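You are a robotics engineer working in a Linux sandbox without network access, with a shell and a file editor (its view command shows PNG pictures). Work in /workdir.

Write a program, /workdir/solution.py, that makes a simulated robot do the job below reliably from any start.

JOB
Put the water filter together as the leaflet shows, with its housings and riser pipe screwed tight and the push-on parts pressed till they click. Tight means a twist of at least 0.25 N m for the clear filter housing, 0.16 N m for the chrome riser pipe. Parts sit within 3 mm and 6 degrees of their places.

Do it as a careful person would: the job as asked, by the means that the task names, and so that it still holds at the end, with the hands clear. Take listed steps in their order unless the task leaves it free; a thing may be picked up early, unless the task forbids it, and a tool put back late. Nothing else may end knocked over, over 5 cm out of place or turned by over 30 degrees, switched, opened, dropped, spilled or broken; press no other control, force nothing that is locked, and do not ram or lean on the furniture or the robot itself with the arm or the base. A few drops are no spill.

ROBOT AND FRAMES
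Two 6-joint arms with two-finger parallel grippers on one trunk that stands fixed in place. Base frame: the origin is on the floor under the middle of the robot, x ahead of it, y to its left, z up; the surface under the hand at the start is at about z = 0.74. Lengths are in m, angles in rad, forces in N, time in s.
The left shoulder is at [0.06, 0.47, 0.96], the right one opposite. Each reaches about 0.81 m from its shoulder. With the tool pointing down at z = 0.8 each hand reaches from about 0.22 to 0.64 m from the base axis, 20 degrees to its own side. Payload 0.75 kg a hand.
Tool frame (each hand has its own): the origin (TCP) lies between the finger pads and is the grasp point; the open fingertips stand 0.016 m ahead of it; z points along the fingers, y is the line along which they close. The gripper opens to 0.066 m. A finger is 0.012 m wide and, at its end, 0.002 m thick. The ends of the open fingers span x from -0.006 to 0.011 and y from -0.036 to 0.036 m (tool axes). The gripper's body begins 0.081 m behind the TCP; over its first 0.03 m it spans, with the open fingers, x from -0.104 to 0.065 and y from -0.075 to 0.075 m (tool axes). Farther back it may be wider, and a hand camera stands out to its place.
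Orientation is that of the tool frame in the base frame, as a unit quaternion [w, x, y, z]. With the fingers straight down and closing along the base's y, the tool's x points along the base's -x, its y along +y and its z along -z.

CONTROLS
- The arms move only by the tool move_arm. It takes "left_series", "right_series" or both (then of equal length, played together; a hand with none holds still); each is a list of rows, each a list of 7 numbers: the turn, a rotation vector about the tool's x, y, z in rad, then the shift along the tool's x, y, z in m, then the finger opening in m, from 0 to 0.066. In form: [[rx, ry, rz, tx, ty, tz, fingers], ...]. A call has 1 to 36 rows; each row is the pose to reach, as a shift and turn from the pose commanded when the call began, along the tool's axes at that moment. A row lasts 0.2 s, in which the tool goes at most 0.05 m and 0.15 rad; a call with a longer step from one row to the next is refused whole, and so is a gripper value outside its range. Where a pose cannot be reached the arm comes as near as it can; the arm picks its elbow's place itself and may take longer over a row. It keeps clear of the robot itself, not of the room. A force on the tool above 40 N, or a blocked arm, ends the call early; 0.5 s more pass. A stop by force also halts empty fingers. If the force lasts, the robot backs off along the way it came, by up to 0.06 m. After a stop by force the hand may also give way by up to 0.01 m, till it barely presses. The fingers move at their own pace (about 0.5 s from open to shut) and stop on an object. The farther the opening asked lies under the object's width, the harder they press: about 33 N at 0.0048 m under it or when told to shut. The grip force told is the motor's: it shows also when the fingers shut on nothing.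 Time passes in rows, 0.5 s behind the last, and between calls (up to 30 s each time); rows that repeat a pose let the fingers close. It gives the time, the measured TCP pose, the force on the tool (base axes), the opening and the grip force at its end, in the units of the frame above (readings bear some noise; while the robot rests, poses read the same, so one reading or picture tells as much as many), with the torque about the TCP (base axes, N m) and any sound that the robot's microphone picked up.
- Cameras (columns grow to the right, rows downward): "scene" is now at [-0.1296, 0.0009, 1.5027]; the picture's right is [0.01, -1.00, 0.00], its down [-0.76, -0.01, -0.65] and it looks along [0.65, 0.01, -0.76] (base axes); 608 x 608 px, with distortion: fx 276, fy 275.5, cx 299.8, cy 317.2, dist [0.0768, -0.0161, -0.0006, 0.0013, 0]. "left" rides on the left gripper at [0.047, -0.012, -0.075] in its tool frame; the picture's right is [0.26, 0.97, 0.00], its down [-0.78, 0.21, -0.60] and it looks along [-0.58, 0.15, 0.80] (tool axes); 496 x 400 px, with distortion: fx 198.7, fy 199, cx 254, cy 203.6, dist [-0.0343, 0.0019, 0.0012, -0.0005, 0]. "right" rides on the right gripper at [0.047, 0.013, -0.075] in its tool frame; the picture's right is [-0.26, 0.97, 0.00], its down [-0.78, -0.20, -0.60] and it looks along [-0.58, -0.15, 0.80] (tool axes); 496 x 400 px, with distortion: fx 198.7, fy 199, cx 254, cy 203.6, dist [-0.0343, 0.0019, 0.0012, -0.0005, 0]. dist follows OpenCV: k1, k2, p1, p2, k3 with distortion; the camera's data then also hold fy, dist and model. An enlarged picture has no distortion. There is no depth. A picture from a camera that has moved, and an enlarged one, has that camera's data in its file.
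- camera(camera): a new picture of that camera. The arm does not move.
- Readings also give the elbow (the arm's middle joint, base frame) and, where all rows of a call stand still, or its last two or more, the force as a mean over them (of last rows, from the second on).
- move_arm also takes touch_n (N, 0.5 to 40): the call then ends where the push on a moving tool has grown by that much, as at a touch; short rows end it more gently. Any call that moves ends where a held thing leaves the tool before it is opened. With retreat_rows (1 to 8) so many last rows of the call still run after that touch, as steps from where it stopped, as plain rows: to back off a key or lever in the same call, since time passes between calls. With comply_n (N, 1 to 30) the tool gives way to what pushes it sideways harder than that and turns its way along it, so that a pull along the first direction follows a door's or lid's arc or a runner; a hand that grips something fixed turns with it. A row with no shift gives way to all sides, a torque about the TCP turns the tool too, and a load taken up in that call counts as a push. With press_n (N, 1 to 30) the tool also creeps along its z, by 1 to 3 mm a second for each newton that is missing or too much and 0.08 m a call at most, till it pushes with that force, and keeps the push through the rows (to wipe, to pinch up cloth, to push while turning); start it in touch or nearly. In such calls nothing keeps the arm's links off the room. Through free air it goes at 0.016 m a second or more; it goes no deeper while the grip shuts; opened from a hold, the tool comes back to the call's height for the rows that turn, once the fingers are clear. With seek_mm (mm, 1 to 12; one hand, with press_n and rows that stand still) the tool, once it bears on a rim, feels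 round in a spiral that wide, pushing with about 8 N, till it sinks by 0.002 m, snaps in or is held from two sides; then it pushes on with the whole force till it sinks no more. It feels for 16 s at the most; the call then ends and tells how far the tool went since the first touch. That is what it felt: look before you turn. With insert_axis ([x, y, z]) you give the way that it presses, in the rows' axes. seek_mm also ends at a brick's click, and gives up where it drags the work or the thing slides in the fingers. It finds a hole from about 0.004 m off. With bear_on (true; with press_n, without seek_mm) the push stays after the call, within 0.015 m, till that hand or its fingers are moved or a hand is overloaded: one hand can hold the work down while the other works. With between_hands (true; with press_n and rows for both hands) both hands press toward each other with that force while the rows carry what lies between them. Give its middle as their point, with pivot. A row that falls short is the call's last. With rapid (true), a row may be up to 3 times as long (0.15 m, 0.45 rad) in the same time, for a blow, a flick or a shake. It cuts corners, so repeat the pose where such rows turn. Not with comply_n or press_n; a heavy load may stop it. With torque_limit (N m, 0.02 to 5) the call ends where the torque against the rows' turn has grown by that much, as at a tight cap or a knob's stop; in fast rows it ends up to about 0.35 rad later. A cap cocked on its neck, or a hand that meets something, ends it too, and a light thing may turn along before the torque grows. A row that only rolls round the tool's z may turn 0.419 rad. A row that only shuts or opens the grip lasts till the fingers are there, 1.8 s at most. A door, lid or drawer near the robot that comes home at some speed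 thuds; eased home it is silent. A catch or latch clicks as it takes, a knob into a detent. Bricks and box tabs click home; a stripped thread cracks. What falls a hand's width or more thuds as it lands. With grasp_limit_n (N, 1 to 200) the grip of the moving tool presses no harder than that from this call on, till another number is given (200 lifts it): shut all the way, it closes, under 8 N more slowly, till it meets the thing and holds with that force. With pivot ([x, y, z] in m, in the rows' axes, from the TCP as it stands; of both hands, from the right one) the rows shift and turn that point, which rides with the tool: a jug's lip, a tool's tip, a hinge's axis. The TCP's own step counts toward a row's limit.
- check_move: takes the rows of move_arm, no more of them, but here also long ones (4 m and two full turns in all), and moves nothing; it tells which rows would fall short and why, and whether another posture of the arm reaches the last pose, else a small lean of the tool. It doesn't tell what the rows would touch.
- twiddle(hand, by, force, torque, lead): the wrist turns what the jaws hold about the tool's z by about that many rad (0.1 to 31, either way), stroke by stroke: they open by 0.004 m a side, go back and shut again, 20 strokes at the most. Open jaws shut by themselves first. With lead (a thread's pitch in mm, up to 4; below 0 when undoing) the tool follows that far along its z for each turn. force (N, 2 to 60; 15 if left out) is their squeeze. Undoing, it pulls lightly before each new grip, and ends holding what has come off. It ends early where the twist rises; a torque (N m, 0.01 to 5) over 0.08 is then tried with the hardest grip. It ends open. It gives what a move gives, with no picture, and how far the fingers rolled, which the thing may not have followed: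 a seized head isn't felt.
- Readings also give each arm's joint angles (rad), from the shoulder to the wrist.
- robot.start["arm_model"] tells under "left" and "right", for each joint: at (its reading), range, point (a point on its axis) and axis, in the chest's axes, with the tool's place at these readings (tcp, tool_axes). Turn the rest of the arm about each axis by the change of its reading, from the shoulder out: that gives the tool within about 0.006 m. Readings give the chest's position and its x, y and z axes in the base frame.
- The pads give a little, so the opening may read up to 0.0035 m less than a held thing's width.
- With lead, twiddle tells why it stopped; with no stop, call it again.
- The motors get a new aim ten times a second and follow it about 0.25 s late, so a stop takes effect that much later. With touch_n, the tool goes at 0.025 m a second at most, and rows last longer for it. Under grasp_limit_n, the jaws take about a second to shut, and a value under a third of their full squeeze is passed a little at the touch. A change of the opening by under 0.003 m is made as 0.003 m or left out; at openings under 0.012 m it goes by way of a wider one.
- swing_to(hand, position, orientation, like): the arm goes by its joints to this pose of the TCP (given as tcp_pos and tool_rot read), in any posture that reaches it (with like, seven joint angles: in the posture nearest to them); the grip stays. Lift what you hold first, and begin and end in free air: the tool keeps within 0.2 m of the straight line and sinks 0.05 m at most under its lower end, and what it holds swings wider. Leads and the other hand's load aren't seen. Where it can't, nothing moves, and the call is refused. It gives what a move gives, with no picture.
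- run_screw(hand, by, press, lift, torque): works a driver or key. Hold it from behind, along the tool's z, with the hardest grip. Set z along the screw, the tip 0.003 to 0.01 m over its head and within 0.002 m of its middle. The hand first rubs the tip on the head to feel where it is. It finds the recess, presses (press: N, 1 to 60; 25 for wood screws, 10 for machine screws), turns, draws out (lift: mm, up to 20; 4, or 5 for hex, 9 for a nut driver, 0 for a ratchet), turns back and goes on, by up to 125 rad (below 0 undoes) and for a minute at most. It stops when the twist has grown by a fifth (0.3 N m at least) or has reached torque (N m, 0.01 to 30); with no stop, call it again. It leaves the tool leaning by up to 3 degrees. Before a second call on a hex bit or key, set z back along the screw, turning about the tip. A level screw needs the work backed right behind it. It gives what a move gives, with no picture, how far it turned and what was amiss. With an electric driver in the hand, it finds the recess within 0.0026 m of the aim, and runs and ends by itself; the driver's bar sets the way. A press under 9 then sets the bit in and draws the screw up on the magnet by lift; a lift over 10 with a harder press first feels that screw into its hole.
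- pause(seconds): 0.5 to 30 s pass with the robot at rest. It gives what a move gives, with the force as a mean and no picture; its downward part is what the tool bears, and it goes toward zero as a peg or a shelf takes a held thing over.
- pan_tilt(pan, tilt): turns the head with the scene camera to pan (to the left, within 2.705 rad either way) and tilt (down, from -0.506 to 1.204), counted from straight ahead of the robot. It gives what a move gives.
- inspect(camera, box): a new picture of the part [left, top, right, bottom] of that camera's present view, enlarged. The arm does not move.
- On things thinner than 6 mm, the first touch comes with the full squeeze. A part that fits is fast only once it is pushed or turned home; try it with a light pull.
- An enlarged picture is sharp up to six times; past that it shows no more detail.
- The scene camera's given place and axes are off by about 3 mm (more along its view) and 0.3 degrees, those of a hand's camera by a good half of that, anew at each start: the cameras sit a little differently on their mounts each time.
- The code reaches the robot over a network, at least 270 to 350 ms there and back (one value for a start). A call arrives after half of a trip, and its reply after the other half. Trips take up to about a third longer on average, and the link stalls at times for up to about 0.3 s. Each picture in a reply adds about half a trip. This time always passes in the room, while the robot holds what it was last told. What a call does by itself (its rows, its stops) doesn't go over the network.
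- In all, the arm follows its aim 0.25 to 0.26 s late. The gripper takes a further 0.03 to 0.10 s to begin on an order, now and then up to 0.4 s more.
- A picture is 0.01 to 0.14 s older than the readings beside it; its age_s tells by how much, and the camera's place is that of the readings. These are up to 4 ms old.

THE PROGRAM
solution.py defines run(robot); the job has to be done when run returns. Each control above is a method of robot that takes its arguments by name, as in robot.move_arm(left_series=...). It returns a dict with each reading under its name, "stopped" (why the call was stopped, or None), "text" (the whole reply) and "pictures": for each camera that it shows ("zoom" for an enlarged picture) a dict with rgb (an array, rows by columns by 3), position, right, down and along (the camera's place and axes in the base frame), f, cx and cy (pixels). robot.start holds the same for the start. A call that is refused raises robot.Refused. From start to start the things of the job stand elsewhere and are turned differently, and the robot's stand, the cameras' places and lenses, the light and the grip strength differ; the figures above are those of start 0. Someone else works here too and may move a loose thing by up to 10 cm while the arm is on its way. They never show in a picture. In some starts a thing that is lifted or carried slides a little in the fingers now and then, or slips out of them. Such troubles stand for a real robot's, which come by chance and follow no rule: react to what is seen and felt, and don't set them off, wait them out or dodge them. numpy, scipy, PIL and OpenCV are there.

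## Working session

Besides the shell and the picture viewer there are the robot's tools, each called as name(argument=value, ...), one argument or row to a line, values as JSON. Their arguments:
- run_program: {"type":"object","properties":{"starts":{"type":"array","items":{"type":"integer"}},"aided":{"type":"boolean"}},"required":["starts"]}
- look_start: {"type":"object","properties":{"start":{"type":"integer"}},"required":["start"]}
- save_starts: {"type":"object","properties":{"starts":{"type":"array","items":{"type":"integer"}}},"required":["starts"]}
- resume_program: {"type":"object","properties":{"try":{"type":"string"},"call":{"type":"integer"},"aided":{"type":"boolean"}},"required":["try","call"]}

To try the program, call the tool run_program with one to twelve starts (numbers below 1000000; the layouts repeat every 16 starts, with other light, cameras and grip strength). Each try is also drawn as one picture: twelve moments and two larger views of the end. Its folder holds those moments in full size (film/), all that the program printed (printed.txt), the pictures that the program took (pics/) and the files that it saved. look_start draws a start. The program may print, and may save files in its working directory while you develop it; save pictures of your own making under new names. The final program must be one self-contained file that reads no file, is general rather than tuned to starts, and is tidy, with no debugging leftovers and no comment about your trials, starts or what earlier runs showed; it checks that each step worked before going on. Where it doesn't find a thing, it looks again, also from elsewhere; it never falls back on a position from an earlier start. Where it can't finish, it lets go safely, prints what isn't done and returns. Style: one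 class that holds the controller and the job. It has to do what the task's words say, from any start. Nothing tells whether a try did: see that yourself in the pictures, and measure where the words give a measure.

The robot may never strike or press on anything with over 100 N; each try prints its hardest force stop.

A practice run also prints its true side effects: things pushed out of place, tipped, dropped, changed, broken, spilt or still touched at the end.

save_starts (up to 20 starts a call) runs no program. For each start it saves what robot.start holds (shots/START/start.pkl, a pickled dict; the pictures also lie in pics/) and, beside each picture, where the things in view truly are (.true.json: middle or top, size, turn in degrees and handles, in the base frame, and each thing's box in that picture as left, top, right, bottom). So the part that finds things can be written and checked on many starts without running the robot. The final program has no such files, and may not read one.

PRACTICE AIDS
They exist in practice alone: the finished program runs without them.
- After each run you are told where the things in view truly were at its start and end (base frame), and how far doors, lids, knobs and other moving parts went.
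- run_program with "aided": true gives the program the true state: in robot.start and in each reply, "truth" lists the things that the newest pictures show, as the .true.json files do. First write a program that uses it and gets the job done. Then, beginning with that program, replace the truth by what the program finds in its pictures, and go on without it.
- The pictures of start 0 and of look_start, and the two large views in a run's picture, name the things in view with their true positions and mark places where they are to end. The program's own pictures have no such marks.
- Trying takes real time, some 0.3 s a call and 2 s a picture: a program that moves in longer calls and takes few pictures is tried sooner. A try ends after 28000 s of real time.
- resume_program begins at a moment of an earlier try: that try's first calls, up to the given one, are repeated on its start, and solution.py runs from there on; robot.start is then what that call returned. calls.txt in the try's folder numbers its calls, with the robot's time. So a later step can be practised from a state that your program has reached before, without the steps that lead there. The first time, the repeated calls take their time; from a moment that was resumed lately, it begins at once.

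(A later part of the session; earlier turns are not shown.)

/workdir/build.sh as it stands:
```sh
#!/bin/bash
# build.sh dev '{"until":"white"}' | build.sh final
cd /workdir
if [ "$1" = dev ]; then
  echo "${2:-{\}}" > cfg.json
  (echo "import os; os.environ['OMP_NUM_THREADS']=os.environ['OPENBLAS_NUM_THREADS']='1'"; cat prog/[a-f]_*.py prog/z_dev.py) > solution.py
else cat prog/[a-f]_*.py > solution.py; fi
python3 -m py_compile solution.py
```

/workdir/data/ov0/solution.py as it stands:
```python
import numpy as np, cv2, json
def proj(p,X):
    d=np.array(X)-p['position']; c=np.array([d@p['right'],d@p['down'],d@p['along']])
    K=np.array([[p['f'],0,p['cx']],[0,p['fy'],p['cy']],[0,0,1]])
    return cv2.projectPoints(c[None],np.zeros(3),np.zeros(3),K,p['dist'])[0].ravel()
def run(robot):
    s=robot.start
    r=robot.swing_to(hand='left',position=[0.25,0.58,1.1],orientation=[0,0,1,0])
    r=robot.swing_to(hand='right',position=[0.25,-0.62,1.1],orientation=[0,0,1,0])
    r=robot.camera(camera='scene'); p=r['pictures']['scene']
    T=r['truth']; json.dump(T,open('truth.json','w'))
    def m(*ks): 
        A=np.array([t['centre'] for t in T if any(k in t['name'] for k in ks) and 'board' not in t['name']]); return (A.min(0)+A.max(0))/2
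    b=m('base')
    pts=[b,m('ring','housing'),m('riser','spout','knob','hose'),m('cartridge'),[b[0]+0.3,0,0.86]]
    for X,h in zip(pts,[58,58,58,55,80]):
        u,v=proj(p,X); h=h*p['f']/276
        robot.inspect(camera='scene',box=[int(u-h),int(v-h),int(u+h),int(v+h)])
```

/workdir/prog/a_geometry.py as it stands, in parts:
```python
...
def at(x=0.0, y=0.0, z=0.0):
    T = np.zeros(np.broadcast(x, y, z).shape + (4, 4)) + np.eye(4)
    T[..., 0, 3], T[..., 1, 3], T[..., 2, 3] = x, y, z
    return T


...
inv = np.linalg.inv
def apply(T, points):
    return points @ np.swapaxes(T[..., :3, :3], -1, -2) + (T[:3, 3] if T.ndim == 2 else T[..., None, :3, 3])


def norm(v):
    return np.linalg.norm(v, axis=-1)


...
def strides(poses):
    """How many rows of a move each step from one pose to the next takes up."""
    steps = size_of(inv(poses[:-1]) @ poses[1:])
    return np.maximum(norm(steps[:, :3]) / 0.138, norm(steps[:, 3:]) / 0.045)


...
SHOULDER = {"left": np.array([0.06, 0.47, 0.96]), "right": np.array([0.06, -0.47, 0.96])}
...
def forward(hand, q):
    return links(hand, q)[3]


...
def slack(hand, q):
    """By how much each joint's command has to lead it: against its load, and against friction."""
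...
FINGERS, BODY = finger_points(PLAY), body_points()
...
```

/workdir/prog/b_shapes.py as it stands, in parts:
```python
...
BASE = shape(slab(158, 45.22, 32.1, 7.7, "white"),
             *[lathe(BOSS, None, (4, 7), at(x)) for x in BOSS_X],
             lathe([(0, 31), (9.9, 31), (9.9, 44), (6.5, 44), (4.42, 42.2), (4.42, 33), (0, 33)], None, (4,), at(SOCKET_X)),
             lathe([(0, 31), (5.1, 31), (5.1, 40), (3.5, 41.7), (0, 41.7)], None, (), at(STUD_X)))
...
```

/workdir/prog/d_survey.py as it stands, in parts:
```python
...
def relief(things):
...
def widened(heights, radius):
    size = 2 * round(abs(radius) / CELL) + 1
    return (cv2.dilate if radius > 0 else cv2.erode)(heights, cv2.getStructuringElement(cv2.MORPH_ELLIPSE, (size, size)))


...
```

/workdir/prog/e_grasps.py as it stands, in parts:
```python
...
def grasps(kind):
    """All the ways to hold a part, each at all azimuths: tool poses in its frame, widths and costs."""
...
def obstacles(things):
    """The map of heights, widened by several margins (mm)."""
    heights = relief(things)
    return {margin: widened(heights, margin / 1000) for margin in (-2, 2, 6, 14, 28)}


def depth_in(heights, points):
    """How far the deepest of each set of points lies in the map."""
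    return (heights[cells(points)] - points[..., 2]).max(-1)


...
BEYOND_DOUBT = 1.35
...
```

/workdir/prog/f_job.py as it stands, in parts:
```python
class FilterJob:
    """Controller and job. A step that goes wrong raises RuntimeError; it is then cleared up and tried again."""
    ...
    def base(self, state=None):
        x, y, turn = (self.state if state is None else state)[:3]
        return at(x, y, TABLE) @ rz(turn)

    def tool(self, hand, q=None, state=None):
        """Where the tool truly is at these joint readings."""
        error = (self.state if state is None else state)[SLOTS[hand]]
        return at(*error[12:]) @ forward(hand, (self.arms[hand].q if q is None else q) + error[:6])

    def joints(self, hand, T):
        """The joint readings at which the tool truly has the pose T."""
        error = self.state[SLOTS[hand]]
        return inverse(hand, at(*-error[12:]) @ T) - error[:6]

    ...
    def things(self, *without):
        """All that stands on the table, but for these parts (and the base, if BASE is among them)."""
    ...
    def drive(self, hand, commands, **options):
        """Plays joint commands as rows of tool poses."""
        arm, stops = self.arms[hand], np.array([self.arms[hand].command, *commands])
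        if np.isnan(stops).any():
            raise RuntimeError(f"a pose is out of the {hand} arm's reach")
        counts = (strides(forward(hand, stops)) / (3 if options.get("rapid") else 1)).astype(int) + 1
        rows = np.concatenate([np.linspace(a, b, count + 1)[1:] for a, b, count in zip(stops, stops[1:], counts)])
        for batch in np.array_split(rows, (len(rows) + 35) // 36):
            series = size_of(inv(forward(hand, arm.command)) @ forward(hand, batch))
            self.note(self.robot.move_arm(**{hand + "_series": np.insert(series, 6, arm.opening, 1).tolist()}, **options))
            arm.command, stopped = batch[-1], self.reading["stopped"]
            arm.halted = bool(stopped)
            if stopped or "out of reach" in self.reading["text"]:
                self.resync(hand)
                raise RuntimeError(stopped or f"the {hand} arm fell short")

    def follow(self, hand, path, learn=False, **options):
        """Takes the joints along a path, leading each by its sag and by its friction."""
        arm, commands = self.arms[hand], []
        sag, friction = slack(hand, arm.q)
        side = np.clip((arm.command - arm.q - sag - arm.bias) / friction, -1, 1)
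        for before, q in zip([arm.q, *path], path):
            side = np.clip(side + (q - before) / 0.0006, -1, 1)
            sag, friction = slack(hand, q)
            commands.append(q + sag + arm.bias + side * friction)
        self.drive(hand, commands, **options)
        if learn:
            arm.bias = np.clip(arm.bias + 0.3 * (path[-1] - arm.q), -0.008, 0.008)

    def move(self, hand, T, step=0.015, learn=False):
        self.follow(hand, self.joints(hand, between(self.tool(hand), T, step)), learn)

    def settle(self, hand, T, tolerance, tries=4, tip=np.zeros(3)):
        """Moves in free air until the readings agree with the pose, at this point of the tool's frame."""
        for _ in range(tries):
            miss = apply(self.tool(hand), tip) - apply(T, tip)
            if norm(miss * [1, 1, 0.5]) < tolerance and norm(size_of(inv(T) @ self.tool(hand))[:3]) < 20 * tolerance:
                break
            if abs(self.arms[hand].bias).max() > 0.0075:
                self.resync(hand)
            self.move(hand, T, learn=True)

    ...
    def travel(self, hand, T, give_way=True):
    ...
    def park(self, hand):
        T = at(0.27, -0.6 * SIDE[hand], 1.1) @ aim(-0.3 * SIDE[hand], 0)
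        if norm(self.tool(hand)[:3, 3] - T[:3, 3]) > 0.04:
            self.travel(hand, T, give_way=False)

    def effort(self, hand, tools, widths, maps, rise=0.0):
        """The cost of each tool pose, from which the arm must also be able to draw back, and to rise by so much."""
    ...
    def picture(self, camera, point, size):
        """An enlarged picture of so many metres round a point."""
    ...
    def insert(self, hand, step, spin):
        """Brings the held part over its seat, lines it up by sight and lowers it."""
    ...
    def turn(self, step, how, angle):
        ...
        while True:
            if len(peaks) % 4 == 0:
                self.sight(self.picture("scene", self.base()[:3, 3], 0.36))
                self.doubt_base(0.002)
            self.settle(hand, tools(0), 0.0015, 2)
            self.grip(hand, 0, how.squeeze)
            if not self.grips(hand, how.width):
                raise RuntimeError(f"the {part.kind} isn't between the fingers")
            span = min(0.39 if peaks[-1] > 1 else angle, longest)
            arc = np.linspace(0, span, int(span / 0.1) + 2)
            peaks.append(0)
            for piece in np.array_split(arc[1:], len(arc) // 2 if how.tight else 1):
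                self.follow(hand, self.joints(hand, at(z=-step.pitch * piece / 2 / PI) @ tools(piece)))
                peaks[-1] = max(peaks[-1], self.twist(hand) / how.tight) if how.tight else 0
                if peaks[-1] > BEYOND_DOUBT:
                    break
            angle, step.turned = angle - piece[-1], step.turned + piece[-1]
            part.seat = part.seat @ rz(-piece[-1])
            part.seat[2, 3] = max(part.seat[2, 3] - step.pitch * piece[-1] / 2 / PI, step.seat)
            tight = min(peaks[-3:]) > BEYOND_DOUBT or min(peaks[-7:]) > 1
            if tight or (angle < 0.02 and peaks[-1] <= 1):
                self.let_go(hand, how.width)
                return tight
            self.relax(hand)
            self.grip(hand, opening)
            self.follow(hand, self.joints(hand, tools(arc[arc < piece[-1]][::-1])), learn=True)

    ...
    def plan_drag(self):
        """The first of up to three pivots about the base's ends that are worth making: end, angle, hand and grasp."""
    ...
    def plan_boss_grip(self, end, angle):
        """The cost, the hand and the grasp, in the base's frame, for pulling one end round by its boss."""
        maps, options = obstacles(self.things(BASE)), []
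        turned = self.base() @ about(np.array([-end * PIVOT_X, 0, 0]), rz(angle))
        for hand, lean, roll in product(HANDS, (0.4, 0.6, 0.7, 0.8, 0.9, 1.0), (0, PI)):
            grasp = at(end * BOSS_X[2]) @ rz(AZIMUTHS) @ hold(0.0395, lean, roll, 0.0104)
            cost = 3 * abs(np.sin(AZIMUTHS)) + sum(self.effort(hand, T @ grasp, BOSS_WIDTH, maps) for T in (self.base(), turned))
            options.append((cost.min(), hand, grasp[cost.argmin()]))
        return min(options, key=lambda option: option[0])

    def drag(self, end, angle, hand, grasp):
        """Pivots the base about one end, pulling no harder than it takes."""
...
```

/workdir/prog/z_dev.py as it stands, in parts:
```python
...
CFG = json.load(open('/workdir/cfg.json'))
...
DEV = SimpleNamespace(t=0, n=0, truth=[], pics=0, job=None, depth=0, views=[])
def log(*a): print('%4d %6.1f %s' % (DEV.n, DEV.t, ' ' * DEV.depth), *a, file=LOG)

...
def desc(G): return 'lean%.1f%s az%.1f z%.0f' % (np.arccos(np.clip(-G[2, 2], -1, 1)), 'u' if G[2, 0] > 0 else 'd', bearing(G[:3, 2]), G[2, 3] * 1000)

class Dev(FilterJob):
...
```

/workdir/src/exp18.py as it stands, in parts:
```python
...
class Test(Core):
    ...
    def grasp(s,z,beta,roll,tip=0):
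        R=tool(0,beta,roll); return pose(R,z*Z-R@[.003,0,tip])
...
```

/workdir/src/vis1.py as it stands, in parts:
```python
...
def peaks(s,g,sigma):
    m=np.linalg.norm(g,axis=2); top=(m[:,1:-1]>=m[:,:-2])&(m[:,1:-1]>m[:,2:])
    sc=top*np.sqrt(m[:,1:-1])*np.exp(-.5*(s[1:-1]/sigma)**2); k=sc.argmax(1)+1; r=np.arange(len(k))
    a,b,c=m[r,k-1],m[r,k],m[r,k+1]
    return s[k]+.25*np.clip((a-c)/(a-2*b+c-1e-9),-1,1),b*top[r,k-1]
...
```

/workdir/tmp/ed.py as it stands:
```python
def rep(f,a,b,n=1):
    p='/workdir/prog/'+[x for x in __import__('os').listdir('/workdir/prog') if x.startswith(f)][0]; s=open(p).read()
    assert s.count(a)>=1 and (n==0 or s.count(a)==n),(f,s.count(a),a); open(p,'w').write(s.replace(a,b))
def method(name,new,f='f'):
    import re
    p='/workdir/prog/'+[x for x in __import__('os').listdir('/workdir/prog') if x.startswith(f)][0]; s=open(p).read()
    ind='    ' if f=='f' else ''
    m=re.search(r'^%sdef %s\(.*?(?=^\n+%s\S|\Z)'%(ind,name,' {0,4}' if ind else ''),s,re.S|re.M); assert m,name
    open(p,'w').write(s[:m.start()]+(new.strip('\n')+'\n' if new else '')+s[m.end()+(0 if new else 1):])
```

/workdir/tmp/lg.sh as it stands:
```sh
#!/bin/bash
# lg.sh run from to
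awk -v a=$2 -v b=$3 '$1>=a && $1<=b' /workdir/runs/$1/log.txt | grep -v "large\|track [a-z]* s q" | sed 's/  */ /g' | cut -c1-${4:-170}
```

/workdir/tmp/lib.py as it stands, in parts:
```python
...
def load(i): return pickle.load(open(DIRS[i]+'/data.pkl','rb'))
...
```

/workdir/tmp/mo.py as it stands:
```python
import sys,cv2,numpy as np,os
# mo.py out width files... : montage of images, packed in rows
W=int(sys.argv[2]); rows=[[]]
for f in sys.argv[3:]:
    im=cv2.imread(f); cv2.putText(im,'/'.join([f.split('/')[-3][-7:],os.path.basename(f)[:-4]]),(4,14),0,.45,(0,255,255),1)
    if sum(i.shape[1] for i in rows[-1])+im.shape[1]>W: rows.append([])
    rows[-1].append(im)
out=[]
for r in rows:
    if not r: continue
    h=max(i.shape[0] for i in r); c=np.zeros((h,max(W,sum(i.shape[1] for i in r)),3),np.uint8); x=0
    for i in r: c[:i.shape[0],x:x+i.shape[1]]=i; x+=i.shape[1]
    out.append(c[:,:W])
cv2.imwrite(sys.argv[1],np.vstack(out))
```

```bash
cd /workdir && tmp/lg.sh 047_start34 1012 1050 150 | grep -v "sight\|unsettled"; grep -n "cal \|sight" runs/047_start36/log.txt | head -14 | cut -c1-220; ls runs/047_start36/pics | sed -n '/^0*\(7[0-9]\|8[0-9]\|9[01]\)_/p'; sed -n '69,92p;197,202p' runs/047_start36/calls.txt | tr '\n' ';'; python tmp/mo.py tmp/o.jpg 1080 runs/047_start34/ov/0892_connector.jpg runs/047_start34/ov/0940_connector.jpg runs/047_start34/ov/0995_connector.jpg runs/047_start36/ov/0197_ring.jpg
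```

```text
1012 1703.1 press 9 dz [ 0. 3.4 11.3] F [-11.5 -19.3 22.6] op 0.0165
1017 1707.3 track connector sr q0.42 n22 off [2 8 0] [-0.1 0.1 0.2] d=[-0.4 -0. 1.4] tilt 0/0 [-137. -0. 71.] t0 y66
1022 1715.3 lower right connector 
1024 1718.9 press 4 dz [ 0.1 2.2 10.3] F [-8.4 -6.5 16.9] op 0.0165
1025 1720.8 press 9 dz [ 0.1 2.3 10.1] F [-12.6 -20.9 23. ] op 0.0165
1029 1723.5 track connector sr q0.41 n22 off [0 0 0] [ 0. -0. -0.1] d=[-0.8 0.3 0.9] tilt 1/1 [-136. 2. 72.] t1 y66
1030 1726.4 lower right connector 
1032 1730.0 press 4 dz [0.1 0.6 1.7] F [ -5.2 -11. 8.9] op 0.0165
1033 1731.9 press 9 dz [0.1 0.7 1.6] F [-6.6 -9.3 15.4] op 0.0165
1034 1733.8 press 14 dz [0.2 0.8 1.4] F [-4.6 -2.4 18.2] op 0.0165
1035 1735.7 press 19 dz [0.1 1.1 0.7] F [ -8.3 -15.6 24. ] op 0.0165
1036 1737.6 press 22 dz [0.1 1.1 0.6] F [ -9.3 -16.6 26.8] op 0.0165
1040 1743.3 secure connector
1040 1743.3 seat_of connector 0.035
1042 1743.3 track connector sr q0.60 n29 off [0 0 0] [-0.7 0.1 -1.4] d=[-0.7 0.4 0.1] tilt 0/0 [-136. 0. 55.] t0 y71
1042 1743.3 push_home connector
7:  13    9.9  sight scene True q0.65 n272 off [ 4.5 -2.3  0.9  1.5 -0.2 -2. ]
8:  15   26.0  sight left True q0.62 n255 off [ 24.6  -9.1 -16.7   1.3   0.2  -3.7]
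9:  17   29.4  sight left True q0.67 n266 off [ 4.  -3.1  1.7  2.5 -0.1  0.9]
10:  19   33.8  sight left True q0.64 n246 off [5.5 0.1 1.7 1.6 0.6 1.6]
11:  26   56.2  cal left [ -5.4  -0.4  -2.5  20.4 -11.    8.2  -2.   -0.2  -0.   -0.7   0.7   0.8  -0.6   0.8  -0.5] base [  536.9   -56.7 -2939.7] d=[0. 0. 0.] tilt 0/0
12:  28   60.9  sight right True q0.59 n269 off [-19.2 -33.9   5.6   3.9  -0.2  -0.4]
13:  39   88.7  cal right [-18.2  -3.8   1.1  39.7  14.3 -11.7   0.6   1.6   1.    0.5  -0.9  -0.7   0.8   0.   -0.3] base [  535.    -58.  -2942.1] d=[0. 0. 0.] tilt 0/0
33:  72  137.2   sight left True q0.55 n191 off [ 3.4 -0.3  1.2  1.   0.   1.8]
62: 129  221.3   sight scene True q0.61 n164 off [ 0.5 -0.9  1.7 -7.   5.1  0.2]
133: 269  422.4   sight right False q0.66 n21 off [-0.2 -0.1 -0.2  0.1 -0.3  0.1]
173: 359  561.0   sight left False q0.55 n14 off [-0.5 -0.4  0.7  0.1  0.   0.2]
175: 363  564.4   sight left False q0.61 n21 off [-0.2 -1.   0.5  0.1  0.1  0.2]
190: 514  835.8    sight scene True q0.52 n91 off [ 0.1 -0.1 31.9 -1.6  4.6  0.1]
217: 732 1199.6    sight scene True q0.53 n149 off [ 0.7  0.6 -8.5 -1.2 -1.8  0.3]
070_zoom.json
070_zoom.png
073_zoom.json
073_zoom.png
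074_zoom.json
074_zoom.png
075_zoom.json
075_zoom.png
078_zoom.json
078_zoom.png
080_zoom.json
080_zoom.png
081_zoom.json
081_zoom.png
084_zoom.json
084_zoom.png
086_zoom.json
086_zoom.png
089_zoom.json
089_zoom.png
090_zoom.json
090_zoom.png
091_zoom.json
091_zoom.png
69 137.2 s move_arm;70 137.5 s inspect;71 138.0 s inspect;72 138.4 s inspect;73 140.5 s move_arm;74 141.7 s move_arm;75 142.8 s swing_to;76 144.0 s move_arm;77 145.6 s move_arm;78 147.0 s move_arm;79 148.2 s move_arm;80 149.5 s move_arm;81 151.3 s move_arm;82 151.6 s inspect;83 152.1 s inspect;84 152.5 s inspect;85 155.3 s move_arm;86 155.6 s inspect;87 156.1 s inspect;88 156.5 s inspect;89 158.5 s move_arm;90 159.7 s move_arm;91 161.6 s move_arm;92 162.7 s swing_to;197 320.2 s inspect;198 321.9 s move_arm;199 323.1 s move_arm;200 324.8 s move_arm;201 325.8 s move_arm;202 326.9 s swing_to;
```

View /workdir/tmp/o.jpg

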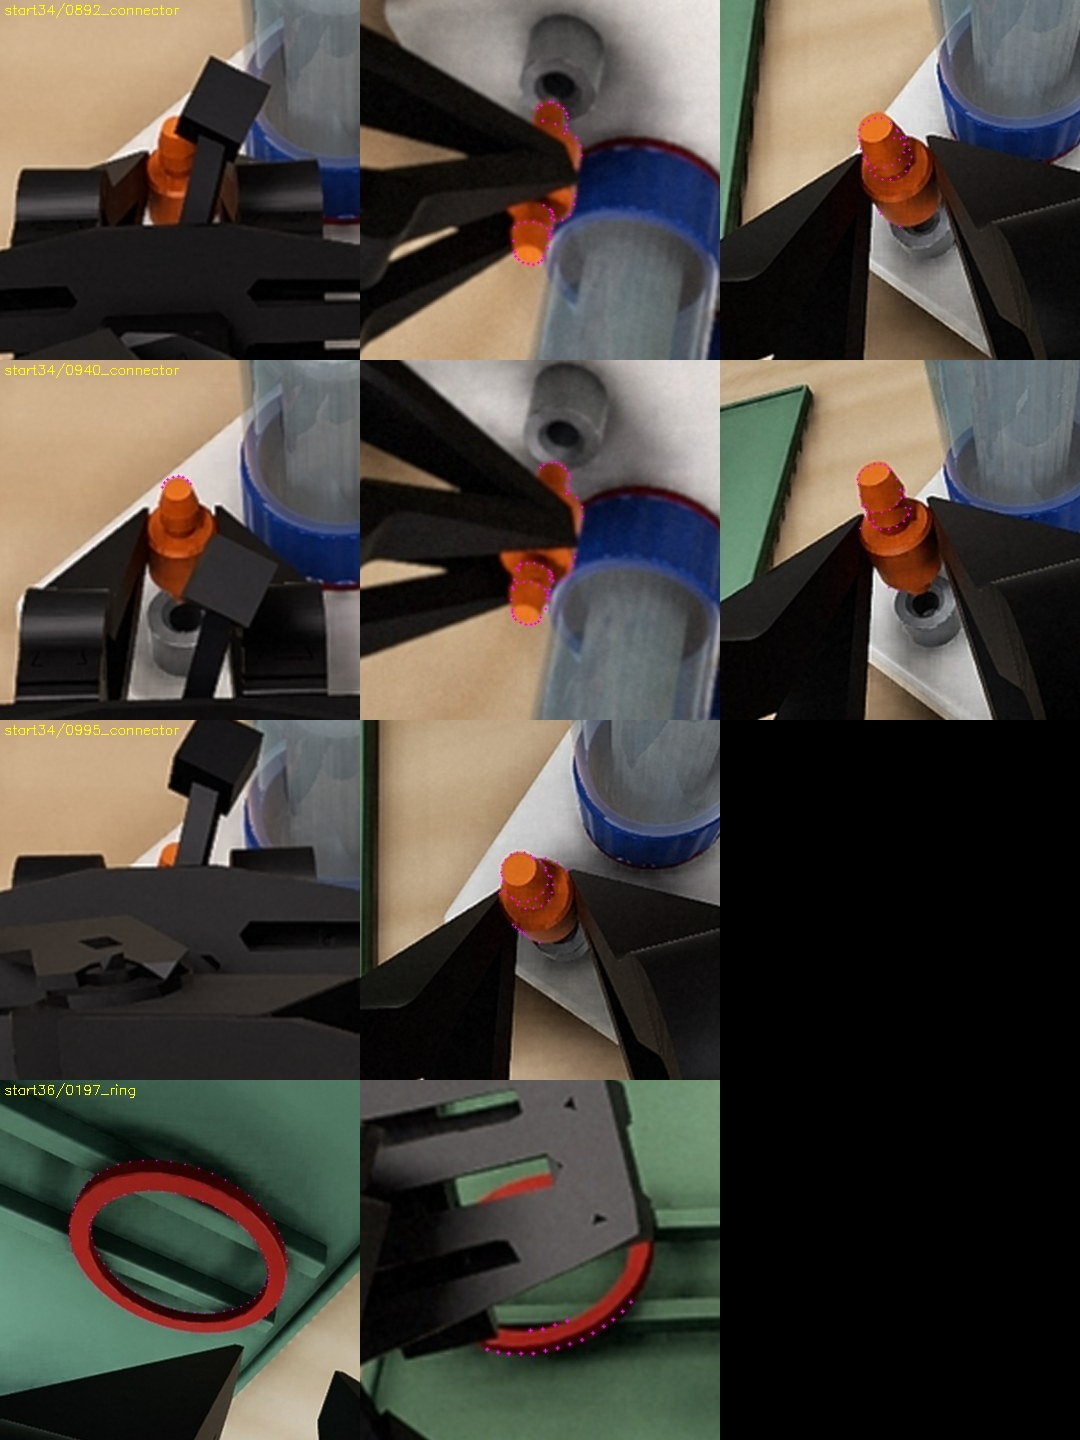

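```bash
cd /workdir && cat > tmp/q3.py <<'EOF'
import glob,re,sys,collections
C=collections.defaultdict(list)
for f in sorted(glob.glob('runs/%s_*/log.txt'%sys.argv[1])):
    cur=None
    for l in open(f):
        m=re.match(r'\s*(\d+)\s+[\d.]+\s+(\w+) ?(\w*) ?(\w*)',l)
        if not m: continue
        if m[2]=='insert': cur=C[m[4]]; cur.append(0)
        if m[2]=='lower': cur[-1]+=1
for k,v in C.items(): print(k,sorted(collections.Counter(v).items()))
EOF
python tmp/q3.py '04[017]'; cat runs/047_start36/pics/070_zoom.json | head -c 600; echo; for i in 070 073 074 075 078 080 081 084 086 089 090 091; do python -c "
import json;d=json.load(open('runs/047_start36/pics/${i}_zoom.json'));print('$i',d.get('time_s'),d.get('position'))"; done; ls runs/047_start36/film
```

```text
ring [(1, 81)]
white [(1, 27)]
black [(1, 26)]
green [(1, 27)]
housing [(0, 5), (1, 78)]
connector [(1, 15), (2, 7), (3, 2), (4, 1), (5, 2)]
riser [(0, 1), (1, 23), (2, 1), (3, 1), (5, 1)]
spout [(1, 23), (2, 2)]
knob [(1, 22), (2, 3)]
{"position": [0.286, 0.4207, 1.0703], "right": [0.6739, 0.7367, -0.0573], "down": [0.4835, -0.381, 0.7881], "along": [0.5587, -0.5588, -0.6128], "f": 768.6, "cx": 198.7, "cy": 334.5, "age_s": 0.099}
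070 None [0.286, 0.4207, 1.0703]
073 None [0.3921, 0.3571, 1.0134]
074 None [0.2306, -0.5749, 1.1775]
075 None [0.2306, -0.5749, 1.1775]
078 None [0.5208, -0.3992, 1.0118]
080 None [0.5015, -0.5344, 1.0751]
081 None [0.5016, -0.5344, 1.0754]
084 None [0.4066, -0.3968, 1.0652]
086 None [0.3739, -0.5194, 1.0665]
089 None [-0.1346, -0.0032, 1.4961]
090 None [0.3944, 0.3568, 1.0138]
091 None [0.5278, -0.0584, 0.9196]
00_0s.png
01_56s.png
02_109s.png
03_188s.png
04_293s.png
05_452s.png
06_730s.png
07_900s.png
08_1108s.png
09_1364s.png
10_1687s.png
11_1972s.png
```

```bash
cd /workdir && P=runs/047_start36/pics; python tmp/mo.py tmp/o.jpg 400 $P/090_zoom.png $P/091_zoom.png $P/093_zoom.png $P/094_zoom.png $P/096_zoom.png $P/097_zoom.png; cat tmp/mo.py; tmp/lg.sh 047_start36 103 135 200; grep -h -A4 " drag " runs/04[017]*/log.txt | grep "grip" | awk '{print $4}' | sort | uniq -c
```

```text
import sys,cv2,numpy as np,os
# mo.py out width files... : montage of images, packed in rows
W=int(sys.argv[2]); rows=[[]]
for f in sys.argv[3:]:
    im=cv2.imread(f); cv2.putText(im,'/'.join([f.split('/')[-3][-7:],os.path.basename(f)[:-4]]),(4,14),0,.45,(0,255,255),1)
    if sum(i.shape[1] for i in rows[-1])+im.shape[1]>W: rows.append([])
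    rows[-1].append(im)
out=[]
for r in rows:
    if not r: continue
    h=max(i.shape[0] for i in r); c=np.zeros((h,max(W,sum(i.shape[1] for i in r)),3),np.uint8); x=0
    for i in r: c[:i.shape[0],x:x+i.shape[1]]=i; x+=i.shape[1]
    out.append(c[:,:W])
cv2.imwrite(sys.argv[1],np.vstack(out))
 103 174.4 survey 
 103 174.4 === ADVANCE ring cpu 35 ([0.536, -0.056, 0.764], -168.0)
 103 174.4 drag -1 0.36 right 
 111 197.0 grip 0.0416 33.1
 129 221.3 sight scene True q0.61 n164 off [ 0.5 -0.9 1.7 -7. 5.1 0.2]
 129 221.3 === ADVANCE ring cpu 36 ([0.509, -0.002, 0.764], -147.0)
 129 221.3 PLAN ring 0.0 left 0.8 lean0.4u az0.0 z13 spin 2.36 0.4s
 129 221.3 take 
 132 229.9 track ring ls q0.60 n75 off [13 4 0] [-1.1 -0.4 0.1] d=[ 0.3 -0.6 -0.4] tilt 1/0 
      1 0.0
      1 0.041
      1 0.0411
      4 0.0412
      2 0.0413
      5 0.0414
      2 0.0415
      1 0.0416[ WARN:0@0.019] global loadsave.cpp:275 findDecoder imread_('runs/047_start36/pics/093_zoom.png'): can't open/read file: check file path/integrity
Traceback (most recent call last):
  File "/workdir/tmp/mo.py", line 6, in <module>
    if sum(i.shape[1] for i in rows[-1])+im.shape[1]>W: rows.append([])
                                         ^^^^^^^^
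AttributeError: 'NoneType' object has no attribute 'shape'
```

```bash
cd /workdir && P=runs/047_start36/pics; for f in $(ls $P/*.json | sed -n '/0\(89\|9[0-9]\)_\|10[0-9]_/p'); do python -c "
import json;d=json.load(open('$f'));print('$f'[-13:-10],d.get('position'),end=' | ')"; done; ls $P | wc -l; grep -c inspect runs/047_start36/calls.txt;  head -72 runs/047_start36/calls.txt | grep -c inspect
```

```text
089 [-0.1346, -0.0032, 1.4961] | 090 [0.3944, 0.3568, 1.0138] | 091 [0.5278, -0.0584, 0.9196] | 102 [-0.1346, -0.0032, 1.4961] | 103 [0.3947, 0.3568, 1.0135] | 104 [0.5347, -0.06, 0.9297] | 107 [-0.1346, -0.0032, 1.4961] | 108 [0.3947, 0.3567, 1.0135] | 109 [0.531, -0.0596, 0.9171] | 105 [-0.1346, -0.0032, 1.4961] | 568
281
46
```

```bash
cd /workdir && P=runs/047_start36/pics; python - <<'EOF'
import cv2,numpy as np
P='runs/047_start36/pics/%s_zoom.png'
ims=[cv2.resize(cv2.imread(P%n),(400,400)) for n in ('089','090','091','102','103','104','107','108','109')]
cv2.imwrite('tmp/o.jpg',np.vstack([np.hstack(ims[i:i+3]) for i in (0,3,6)]))
EOF
```

```text
(no output)
```

View /workdir/tmp/o.jpg

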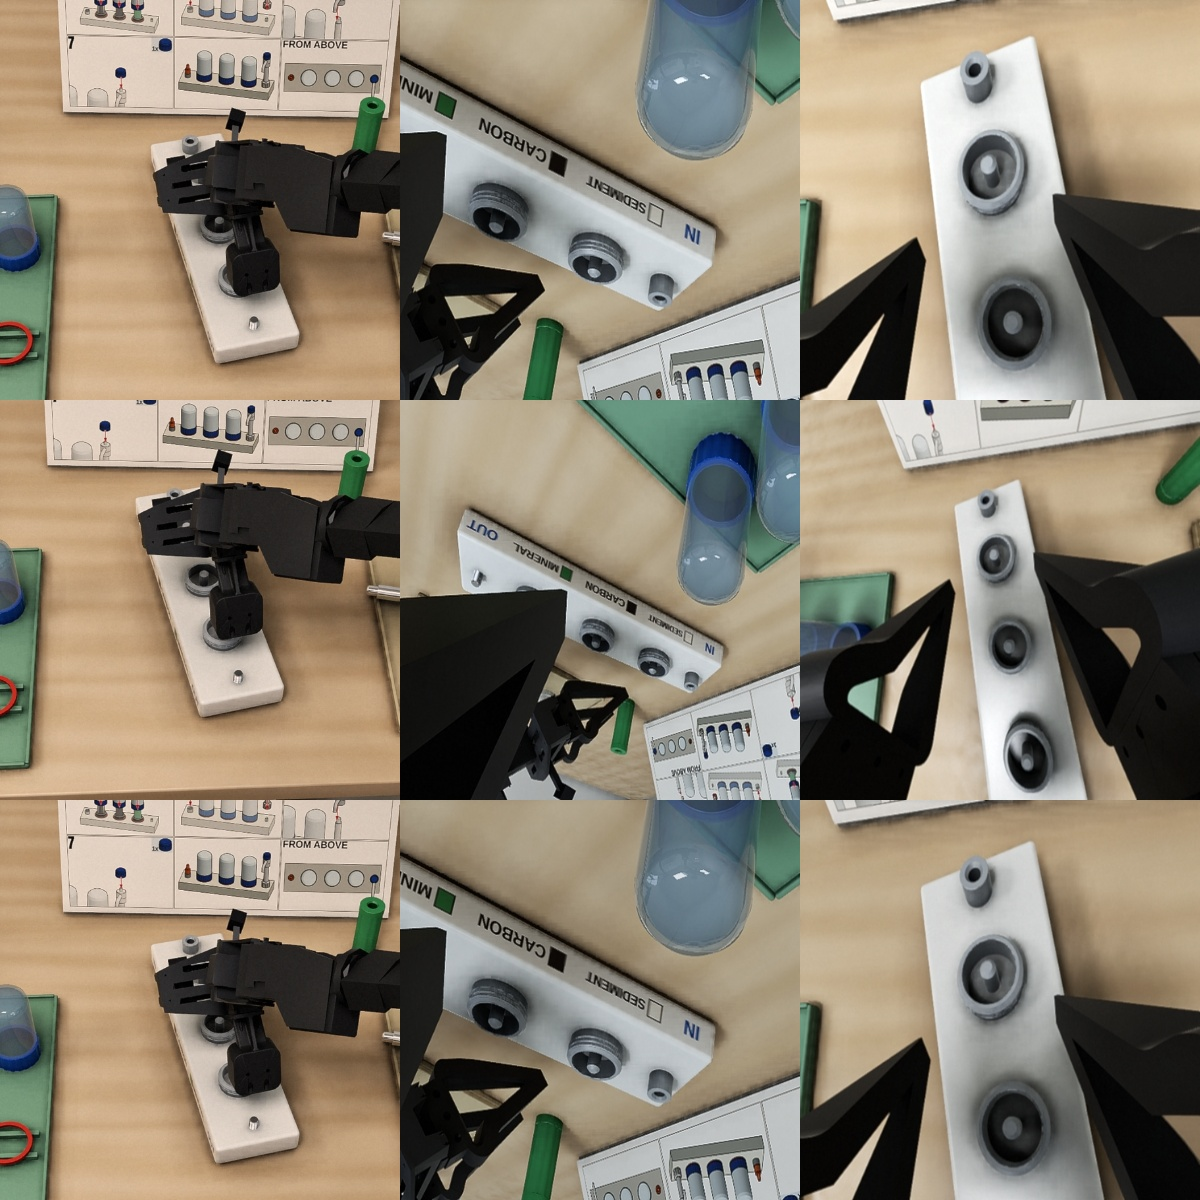

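```bash
cd /workdir && cat > tmp/e34.py <<'EOF'
def experiment(s):
    def info(tag, hand, T):
        a = s.arms[hand]; log(tag, hand, (s.tool(hand) - T)[:3, 3] * 1000, 'q', np.round(a.q * 100), 'err', (a.q - s.joints(hand, T)) * 1000, 'bias', a.bias * 1000, 'lead', (a.command - a.q - slack(hand, a.q)[0]) * 1000, 'F', s.reading[hand + '_ft_force'])
    old = Dev.move; k = [0]
    def move(s, hand, T, step=.015, learn=False):
        old(s, hand, T, step, learn); info('M', hand, T)
        if step == .008:
            ims = [cv2.resize(s.picture(c, s.tool(hand)[:3, 3], .14).rgb, (500, 500)) for c in ('left', 'right')]
            cv2.imwrite('g%d.jpg' % k[0], np.hstack(ims)[..., ::-1]); k[0] += 1
    Dev.move = move
    d = s.plan_drag(); log(d[:3], desc(d[3]))
    CFG['sight'] = 1
    for n in range(2):
        try: s.drag(d[0], .01, *d[2:])
        except RuntimeError as e: log(e)
EOF
./build.sh dev '{"resume":"/workdir/runs/047_start36/st/0068.pkl","exp":"/workdir/tmp/e34.py"}'
```

```text
(no output)
```

resume_program(
  try="047_start36",
  call=68,
  aided=true,
)

```text
start 36: the program ran to its end; ended at 172 s after 37 calls; force stops 0; side effects: none; picture: runs/048_start36/film.png
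truly, at the start (base frame, m): white filter base middle [0.535, -0.057, 0.764], turned -168.0 degrees; red seal ring middle [0.398, 0.327, 0.757], turned 90.0 degrees; white sediment cartridge middle [0.566, -0.345, 0.788], turned -151.0 degrees; red seal ring middle [0.398, 0.249, 0.757], turned 90.0 degrees; black carbon cartridge middle [0.608, -0.468, 0.788], turned -157.0 degrees; red seal ring middle [0.399, 0.171, 0.757], turned 90.0 degrees; green mineral cartridge middle [0.681, -0.245, 0.78], turned 32.0 degrees; clear filter housing middle [0.528, 0.328, 0.793], turned 90.0 degrees; clear filter housing middle [0.528, 0.25, 0.793], turned 90.0 degrees; clear filter housing middle [0.529, 0.172, 0.793], turned 90.0 degrees; chrome riser pipe middle [0.517, -0.285, 0.761], turned 74.0 degrees; chrome swivel spout middle [0.489, -0.456, 0.757], turned 164.0 degrees; blue tap knob middle [0.372, -0.392, 0.756], turned 168.0 degrees; orange hose connector middle [0.446, -0.384, 0.757], turned -71.0 degrees; green housing board middle [0.468, 0.249, 0.747], turned -90.0 degrees; beige cartridge board middle [0.49, -0.372, 0.751], turned -92.0 degrees
truly, at the end (base frame, m): white filter base middle [0.536, -0.056, 0.764], turned -168.0 degrees; red seal ring middle [0.398, 0.327, 0.757], turned 90.0 degrees; white sediment cartridge middle [0.566, -0.345, 0.788], turned -151.0 degrees; red seal ring middle [0.398, 0.249, 0.757], turned 90.0 degrees; red seal ring middle [0.399, 0.171, 0.757], turned 90.0 degrees; green mineral cartridge middle [0.681, -0.245, 0.78], turned 32.0 degrees; clear filter housing middle [0.528, 0.328, 0.793], turned 90.0 degrees; clear filter housing middle [0.528, 0.25, 0.793], turned 90.0 degrees; clear filter housing middle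 [0.529, 0.172, 0.793], turned 90.0 degrees; chrome riser pipe middle [0.517, -0.285, 0.761], turned 74.0 degrees; chrome swivel spout middle [0.489, -0.456, 0.757], turned 164.0 degrees; blue tap knob middle [0.372, -0.392, 0.756], turned 168.0 degrees; orange hose connector middle [0.446, -0.384, 0.757], turned -71.0 degrees; green housing board middle [0.468, 0.249, 0.747], turned -90.0 degrees; water filter leaflet middle [0.855, -0.085, 0.873], turned -94.0 degrees; beige cartridge board middle [0.49, -0.372, 0.751], turned -92.0 degrees
```

```bash
cd /workdir && cut -c1-260 runs/048_start36/log.txt | tr -s ' '; ls runs/048_start36
```

```text
 69 0.0 (-1, np.float64(0.36), 'right') lean0.8u az3.1 z45
 69 0.0 drag -1 0.01 right 
 73 136.1 sight scene True q0.56 n53 off [ 1.1 -0.9 -0. 0.5 -0.2 -0.5]
 73 136.1 sight left True q0.54 n191 off [ 3.2 -0.6 0.9 1.1 -0.1 1.8]
 73 136.1 sight right True q0.56 n172 off [-1.1 3.2 -0.2 0.2 0.1 0.9]
 74 139.2 M right [ 1.6 -0.5 2.8] q [ 81. 98. 106. -88. 56. -192.] err [-2.7 -2.2 -6.3 12.8 4.3 -9.1] bias [ 0.8 0.7 1.9 -3.8 -1.3 2.7] lead [ 1. 18.1 -1. -8.8 0.6 6.3] F [-7.4, -9.8, 3.3]
 75 140.4 M right [0.7 0.9 1. ] q [ 82. 98. 106. -90. 55. -192.] err [ 0.3 1.3 -4.8 -1.3 -0. -4.1] bias [ 0.7 0.3 3.3 -3.5 -1.3 4. ] lead [ 2.2 15.2 14. -6.6 -6.1 9.6] F [0.9, 0.3, 3.0]
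 76 141.7 M right [-1. 0.4 -1.8] q [ 82. 98. 107. -89. 55. -192.] err [ 0.2 1.6 0.8 7.7 -2.3 -8.1] bias [ 0.6 -0.2 3.1 -5.8 -0.6 6.4] lead [ 1.1 -17.2 9.8 -7.2 -3.6 14.8] F [8.3, 9.2, -6.4]
 77 142.9 M right [1. 0.3 2.3] q [ 82. 98. 107. -91. 55. -191.] err [ 0.1 -2.4 0.9 -12.3 -2.3 5.9] bias [ 0.6 0.5 2.8 -2.1 0.1 4.6] lead [ 0.3 -13.6 -1.1 2.6 6.4 3.3] F [9.0, 10.9, -6.2]
 77 142.9 unsettled [1. 0.3 2.3] tol 1.0 q [ 82. 98. 107. -91. 55. -191.] err [ 0.1 -2.4 0.9 -12.3 -2.3 5.9] bias [ 0.6 0.5 2.8 -2.1 0.1 4.6] lead [ 0.3 -13.6 -1.1 2.6 6.4 3.3]
 78 144.5 M right [ 1.6 5.2 11.7] q [ 80. 107. 92. -84. 57. -200.] err [ 4.6 -9.8 -13.6 0.7 5.2 -13. ] bias [ 0.6 0.5 2.8 -2.1 0.1 4.6] lead [-5.7 26.4 9.1 1.3 -0.2 14.8] F [-5.4, -6.0, 7.7]
 81 147.0 grip 0.0 25.6
 84 151.2 M right [ 0.2 -0.1 -1.4] q [ 84. 84. 122. -96. 55. -183.] err [-0.3 3.3 -2.2 0.8 0.8 -2.9] bias [ 0.6 0.5 2.8 -2.1 0.1 4.6] lead [ 2.6 -18.2 12.2 -6.9 4.1 10.4] F [9.5, 9.9, -5.6]
 87 151.2 sight scene True q0.59 n64 off [ 0.8 -0.4 -1.5 0.2 -0.3 -0.2]
 87 151.2 sight left True q0.61 n210 off [ 3. 2.2 -1.1 -0.5 0.7 0.2]
 87 151.2 sight right True q0.55 n160 off [-0.1 0.6 0.1 0.1 -0.2 0.3]
 87 151.2 drag -1 0.01 right 
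 91 155.4 sight scene True q0.59 n56 off [ 1. -0.7 -0.4 0.4 -0.1 -0.4]
 91 155.4 sight left True q0.54 n191 off [4.9 0.4 0.1 0.1 0.1 0.3]
 91 155.4 sight right True q0.52 n168 off [-1.6 3. -0.1 -0.3 -0.4 0.5]
 92 158.6 M right [ 0.7 -0.6 3.3] q [ 81. 97. 107. -88. 55. -192.] err [ -2.8 -7.3 2. 12.5 -1.1 -11.1] bias [ 0.9 2.2 -0.6 -3.8 0.3 3.3] lead [ 1.1 23.1 -9.3 -8.5 6. 8.3] F [-7.2, -9.2, 2.4]
 93 159.8 M right [0.6 0.6 1.8] q [ 82. 98. 106. -88. 56. -192.] err [ 0.2 1.1 -10.4 14.4 9. -14.1] bias [ 0.8 1.9 2.5 -8. -2.4 7.5] lead [ 2.4 17. 2.5 -22.1 -3.8 20.2] F [-7.7, -9.9, 3.0]
 93 159.8 resync right [ 0.8 1.9 2.5 -8. -2.4 7.5]
 95 162.1 M right [ 0.1 -0.3 0.3] q [ 82. 98. 107. -91. 55. -190.] err [ 0.6 -1. 3.4 -11.6 -1.2 9.9] bias [-0.2 0.3 -1. 3.5 0.4 -3. ] lead [ -2.3 -14.9 3.9 7.7 -3.6 -7.1] F [10.0, 11.7, -5.7]
 96 163.7 M right [-4.4 9.1 12. ] q [ 81. 106. 93. -84. 58. -201.] err [ 16.2 -14.4 -9. 5.8 17. -25.4] bias [-0.2 0.3 -1. 3.5 0.4 -3. ] lead [-18.1 30.8 0.7 1.8 -11.8 19.6] F [-10.5, -8.6, 11.4]
 99 166.1 grip 0.0096 33.2
 102 170.6 M right [-0.3 0.7 -0. ] q [ 85. 83. 122. -95. 56. -184.] err [ 1.4 1.5 -3.5 3. 3.1 -3.3] bias [-0.2 0.3 -1. 3.5 0.4 -3. ] lead [ 0.2 -16.7 9.8 -3.5 2. 3.2] F [8.8, 10.3, -5.9]
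 105 170.6 sight scene True q0.58 n57 off [ 0.9 -0.8 2.1 0.9 0.5 -0.2]
 105 170.6 sight left True q0.61 n210 off [ 2.7 1.8 -0.7 -0.6 0.6 0.1]
 105 170.6 sight right True q0.56 n168 off [-1. -0.1 0.3 -0. 0.1 0.1]
 105 170.6 END cpu 3 mem 134 undone ['ring', 'ring', 'ring', 'white', 'black', 'green', 'housing', 'housing', 'housing', 'connector', 'riser', 'spout', 'knob']
calls.txt
film
film.png
g0.jpg
g1.jpg
log.txt
pics
printed.txt
solution.py
```

```bash
cd /workdir && python -c "
import cv2,numpy as np
cv2.imwrite('tmp/o.jpg',np.vstack([cv2.imread('runs/048_start36/g%d.jpg'%k) for k in (0,1)]))"
```

```text
(no output)
```

View /workdir/tmp/o.jpg

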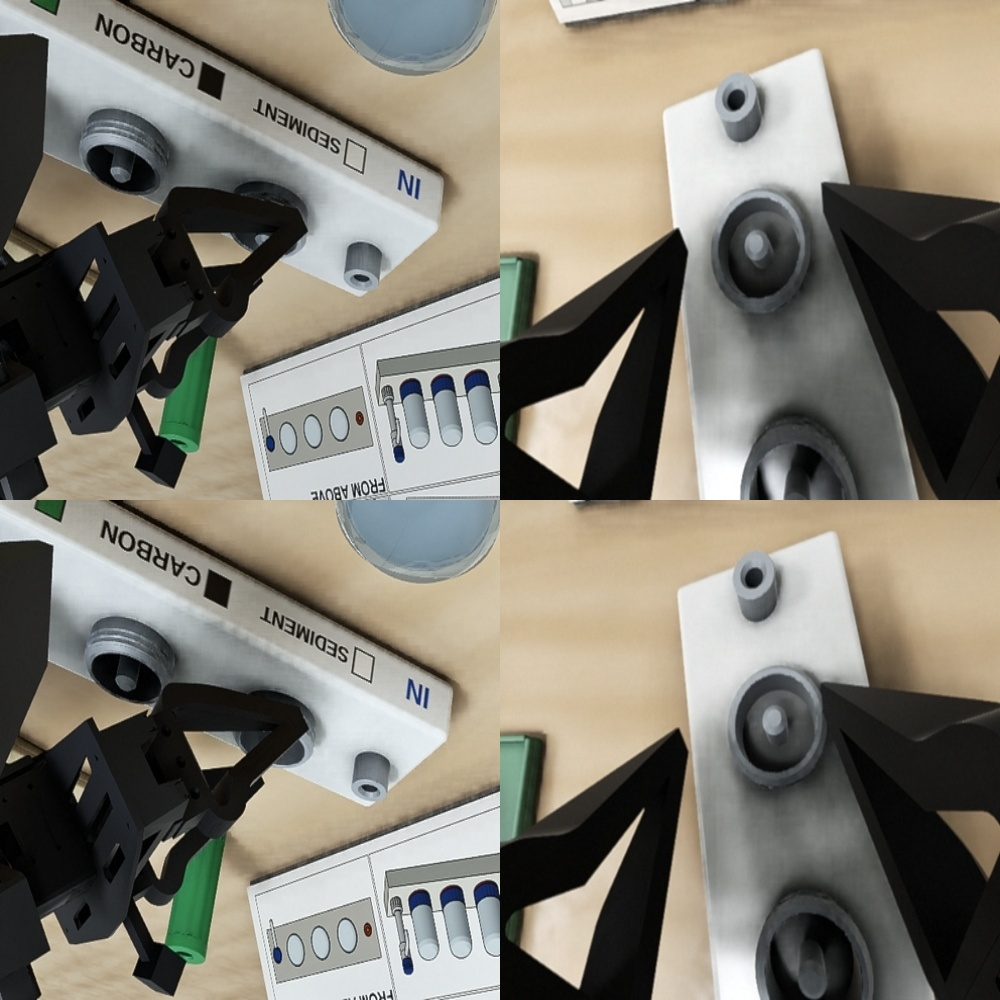

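```bash
cd /workdir && cat > tmp/p6.py <<'EOF'
import sys; sys.path.insert(0,'/workdir/tmp')
from ed import *
rep('f', """        maps, options = obstacles(self.things(BASE)), []
        turned =""", """        maps, options = obstacles(self.things(BASE)), []
        own = widened(relief([SimpleNamespace(shape=BASE, pose=self.base())]), 0.014)
        turned =""")
rep('f', """            options.append((cost.min(), hand, grasp[cost.argmin()]))
""", """            cost[depth_in(own, apply(self.base() @ grasp, BODY)) > -0.006] = np.inf
            options.append((cost.min(), hand, grasp[cost.argmin()]))
""")
rep('f', """            span = min(0.39 if peaks[-1] > 1 else angle, longest)
""", """            span = min(angle, longest)
""")
rep('f', """            angle, step.turned = angle - piece[-1], step.turned + piece[-1]
""", """            angle, step.turned = angle - piece[-1] * (peaks[-1] <= 1), step.turned + piece[-1]
""")
rep('f', """            tight = min(peaks[-3:]) > BEYOND_DOUBT or min(peaks[-7:]) > 1
            if tight or (angle < 0.02 and peaks[-1] <= 1):""", """            tight = sum(peak > BEYOND_DOUBT for peak in peaks[-6:]) == 3 or min(peaks[-7:]) > 1
            if tight or angle < 0.02:""")
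rep('f', "def follow(self, hand, path, learn=False, **options):", "def follow(self, hand, path, learn=0.0):")
rep('f', """        self.drive(hand, commands, **options)
        if learn:
            arm.bias = np.clip(arm.bias + 0.3 * (path[-1] - arm.q), -0.008, 0.008)
""", """        self.drive(hand, commands)
        arm.bias = np.clip(arm.bias + learn * (path[-1] - arm.q), -0.008, 0.008)
""")
rep('f', '''leading each by its sag and by its friction."""''', '''leading each by its sag, its friction and what earlier misses taught."""''')
rep('f', "def move(self, hand, T, step=0.015, learn=False):", "def move(self, hand, T, step=0.015, learn=0.0):")
rep('f', "learn=True", "learn=0.3", 2)
rep('f', """        counts = (strides(forward(hand, stops)) / (3 if options.get("rapid") else 1)).astype(int) + 1
""", """        counts = strides(forward(hand, stops)).astype(int) + 1
""")
EOF
python tmp/p6.py; grep -n rapid prog/*.py
cat > tmp/e35.py <<'EOF'
def experiment(s):
    R = np.random.default_rng(1); maps = obstacles(s.things()); res = {}
    def sink(hand, T, tip, gain):
        for n in range(6):
            s.follow(hand, s.joints(hand, at(z=np.array([.005, .005, .0025, 0])) @ T), gain)
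            if norm((apply(s.tool(hand), tip) - apply(T, tip))[:2]) < .0006: break
        return n + 1
    poses, widths, costs = grasps('connector'); s.park('left')
    for k in range(14):
        hand = 'right'
        while True:
            seat = at(R.uniform(.33, .62), R.uniform(-.12, .15), .86); G = poses[R.integers(len(poses)), R.integers(24)]
            lean = np.arccos(-G[2, 2])
            if .5 < lean < 1.1 and norm(seat[:2, 3] - SHOULDER[hand][:2]) > .5 and s.effort(hand, (seat @ G)[None], .018, maps)[0] < 2.5: break
        tip = inv(G)[:3, 3]; o = []
        for m in (0, .5, .8):
            s.travel(hand, at(z=.03) @ seat @ G); FilterJob.settle(s, hand, at(z=.004) @ seat @ G, .002, 2, tip); n0 = DEV.n
            if m: sink(hand, seat @ G, tip, m)
            else: FilterJob.settle(s, hand, seat @ G, .0009, 5, tip)
            n = DEV.n - n0; e0 = (apply(s.tool(hand), tip) - seat[:3, 3]) * 1000
            s.move(hand, at(z=-.005) @ seat @ G, .003); e = (apply(s.tool(hand), tip) - seat[:3, 3]) * 1000
            res.setdefault(m, []).append(norm(e[:2])); o.append('n%d %.1f>%.1f z%.1f' % (n, norm(e0[:2]), norm(e[:2]), e0[2]))
        log('q', np.int32(s.arms[hand].q * 10), ' | '.join(o))
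    for m in res: log(m, np.sort(res[m]), '%.2f' % np.mean(res[m]))
EOF
./build.sh dev '{"resume":"/workdir/runs/047_start36/st/0068.pkl","exp":"/workdir/tmp/e35.py"}'
```

```text
(no output)
```

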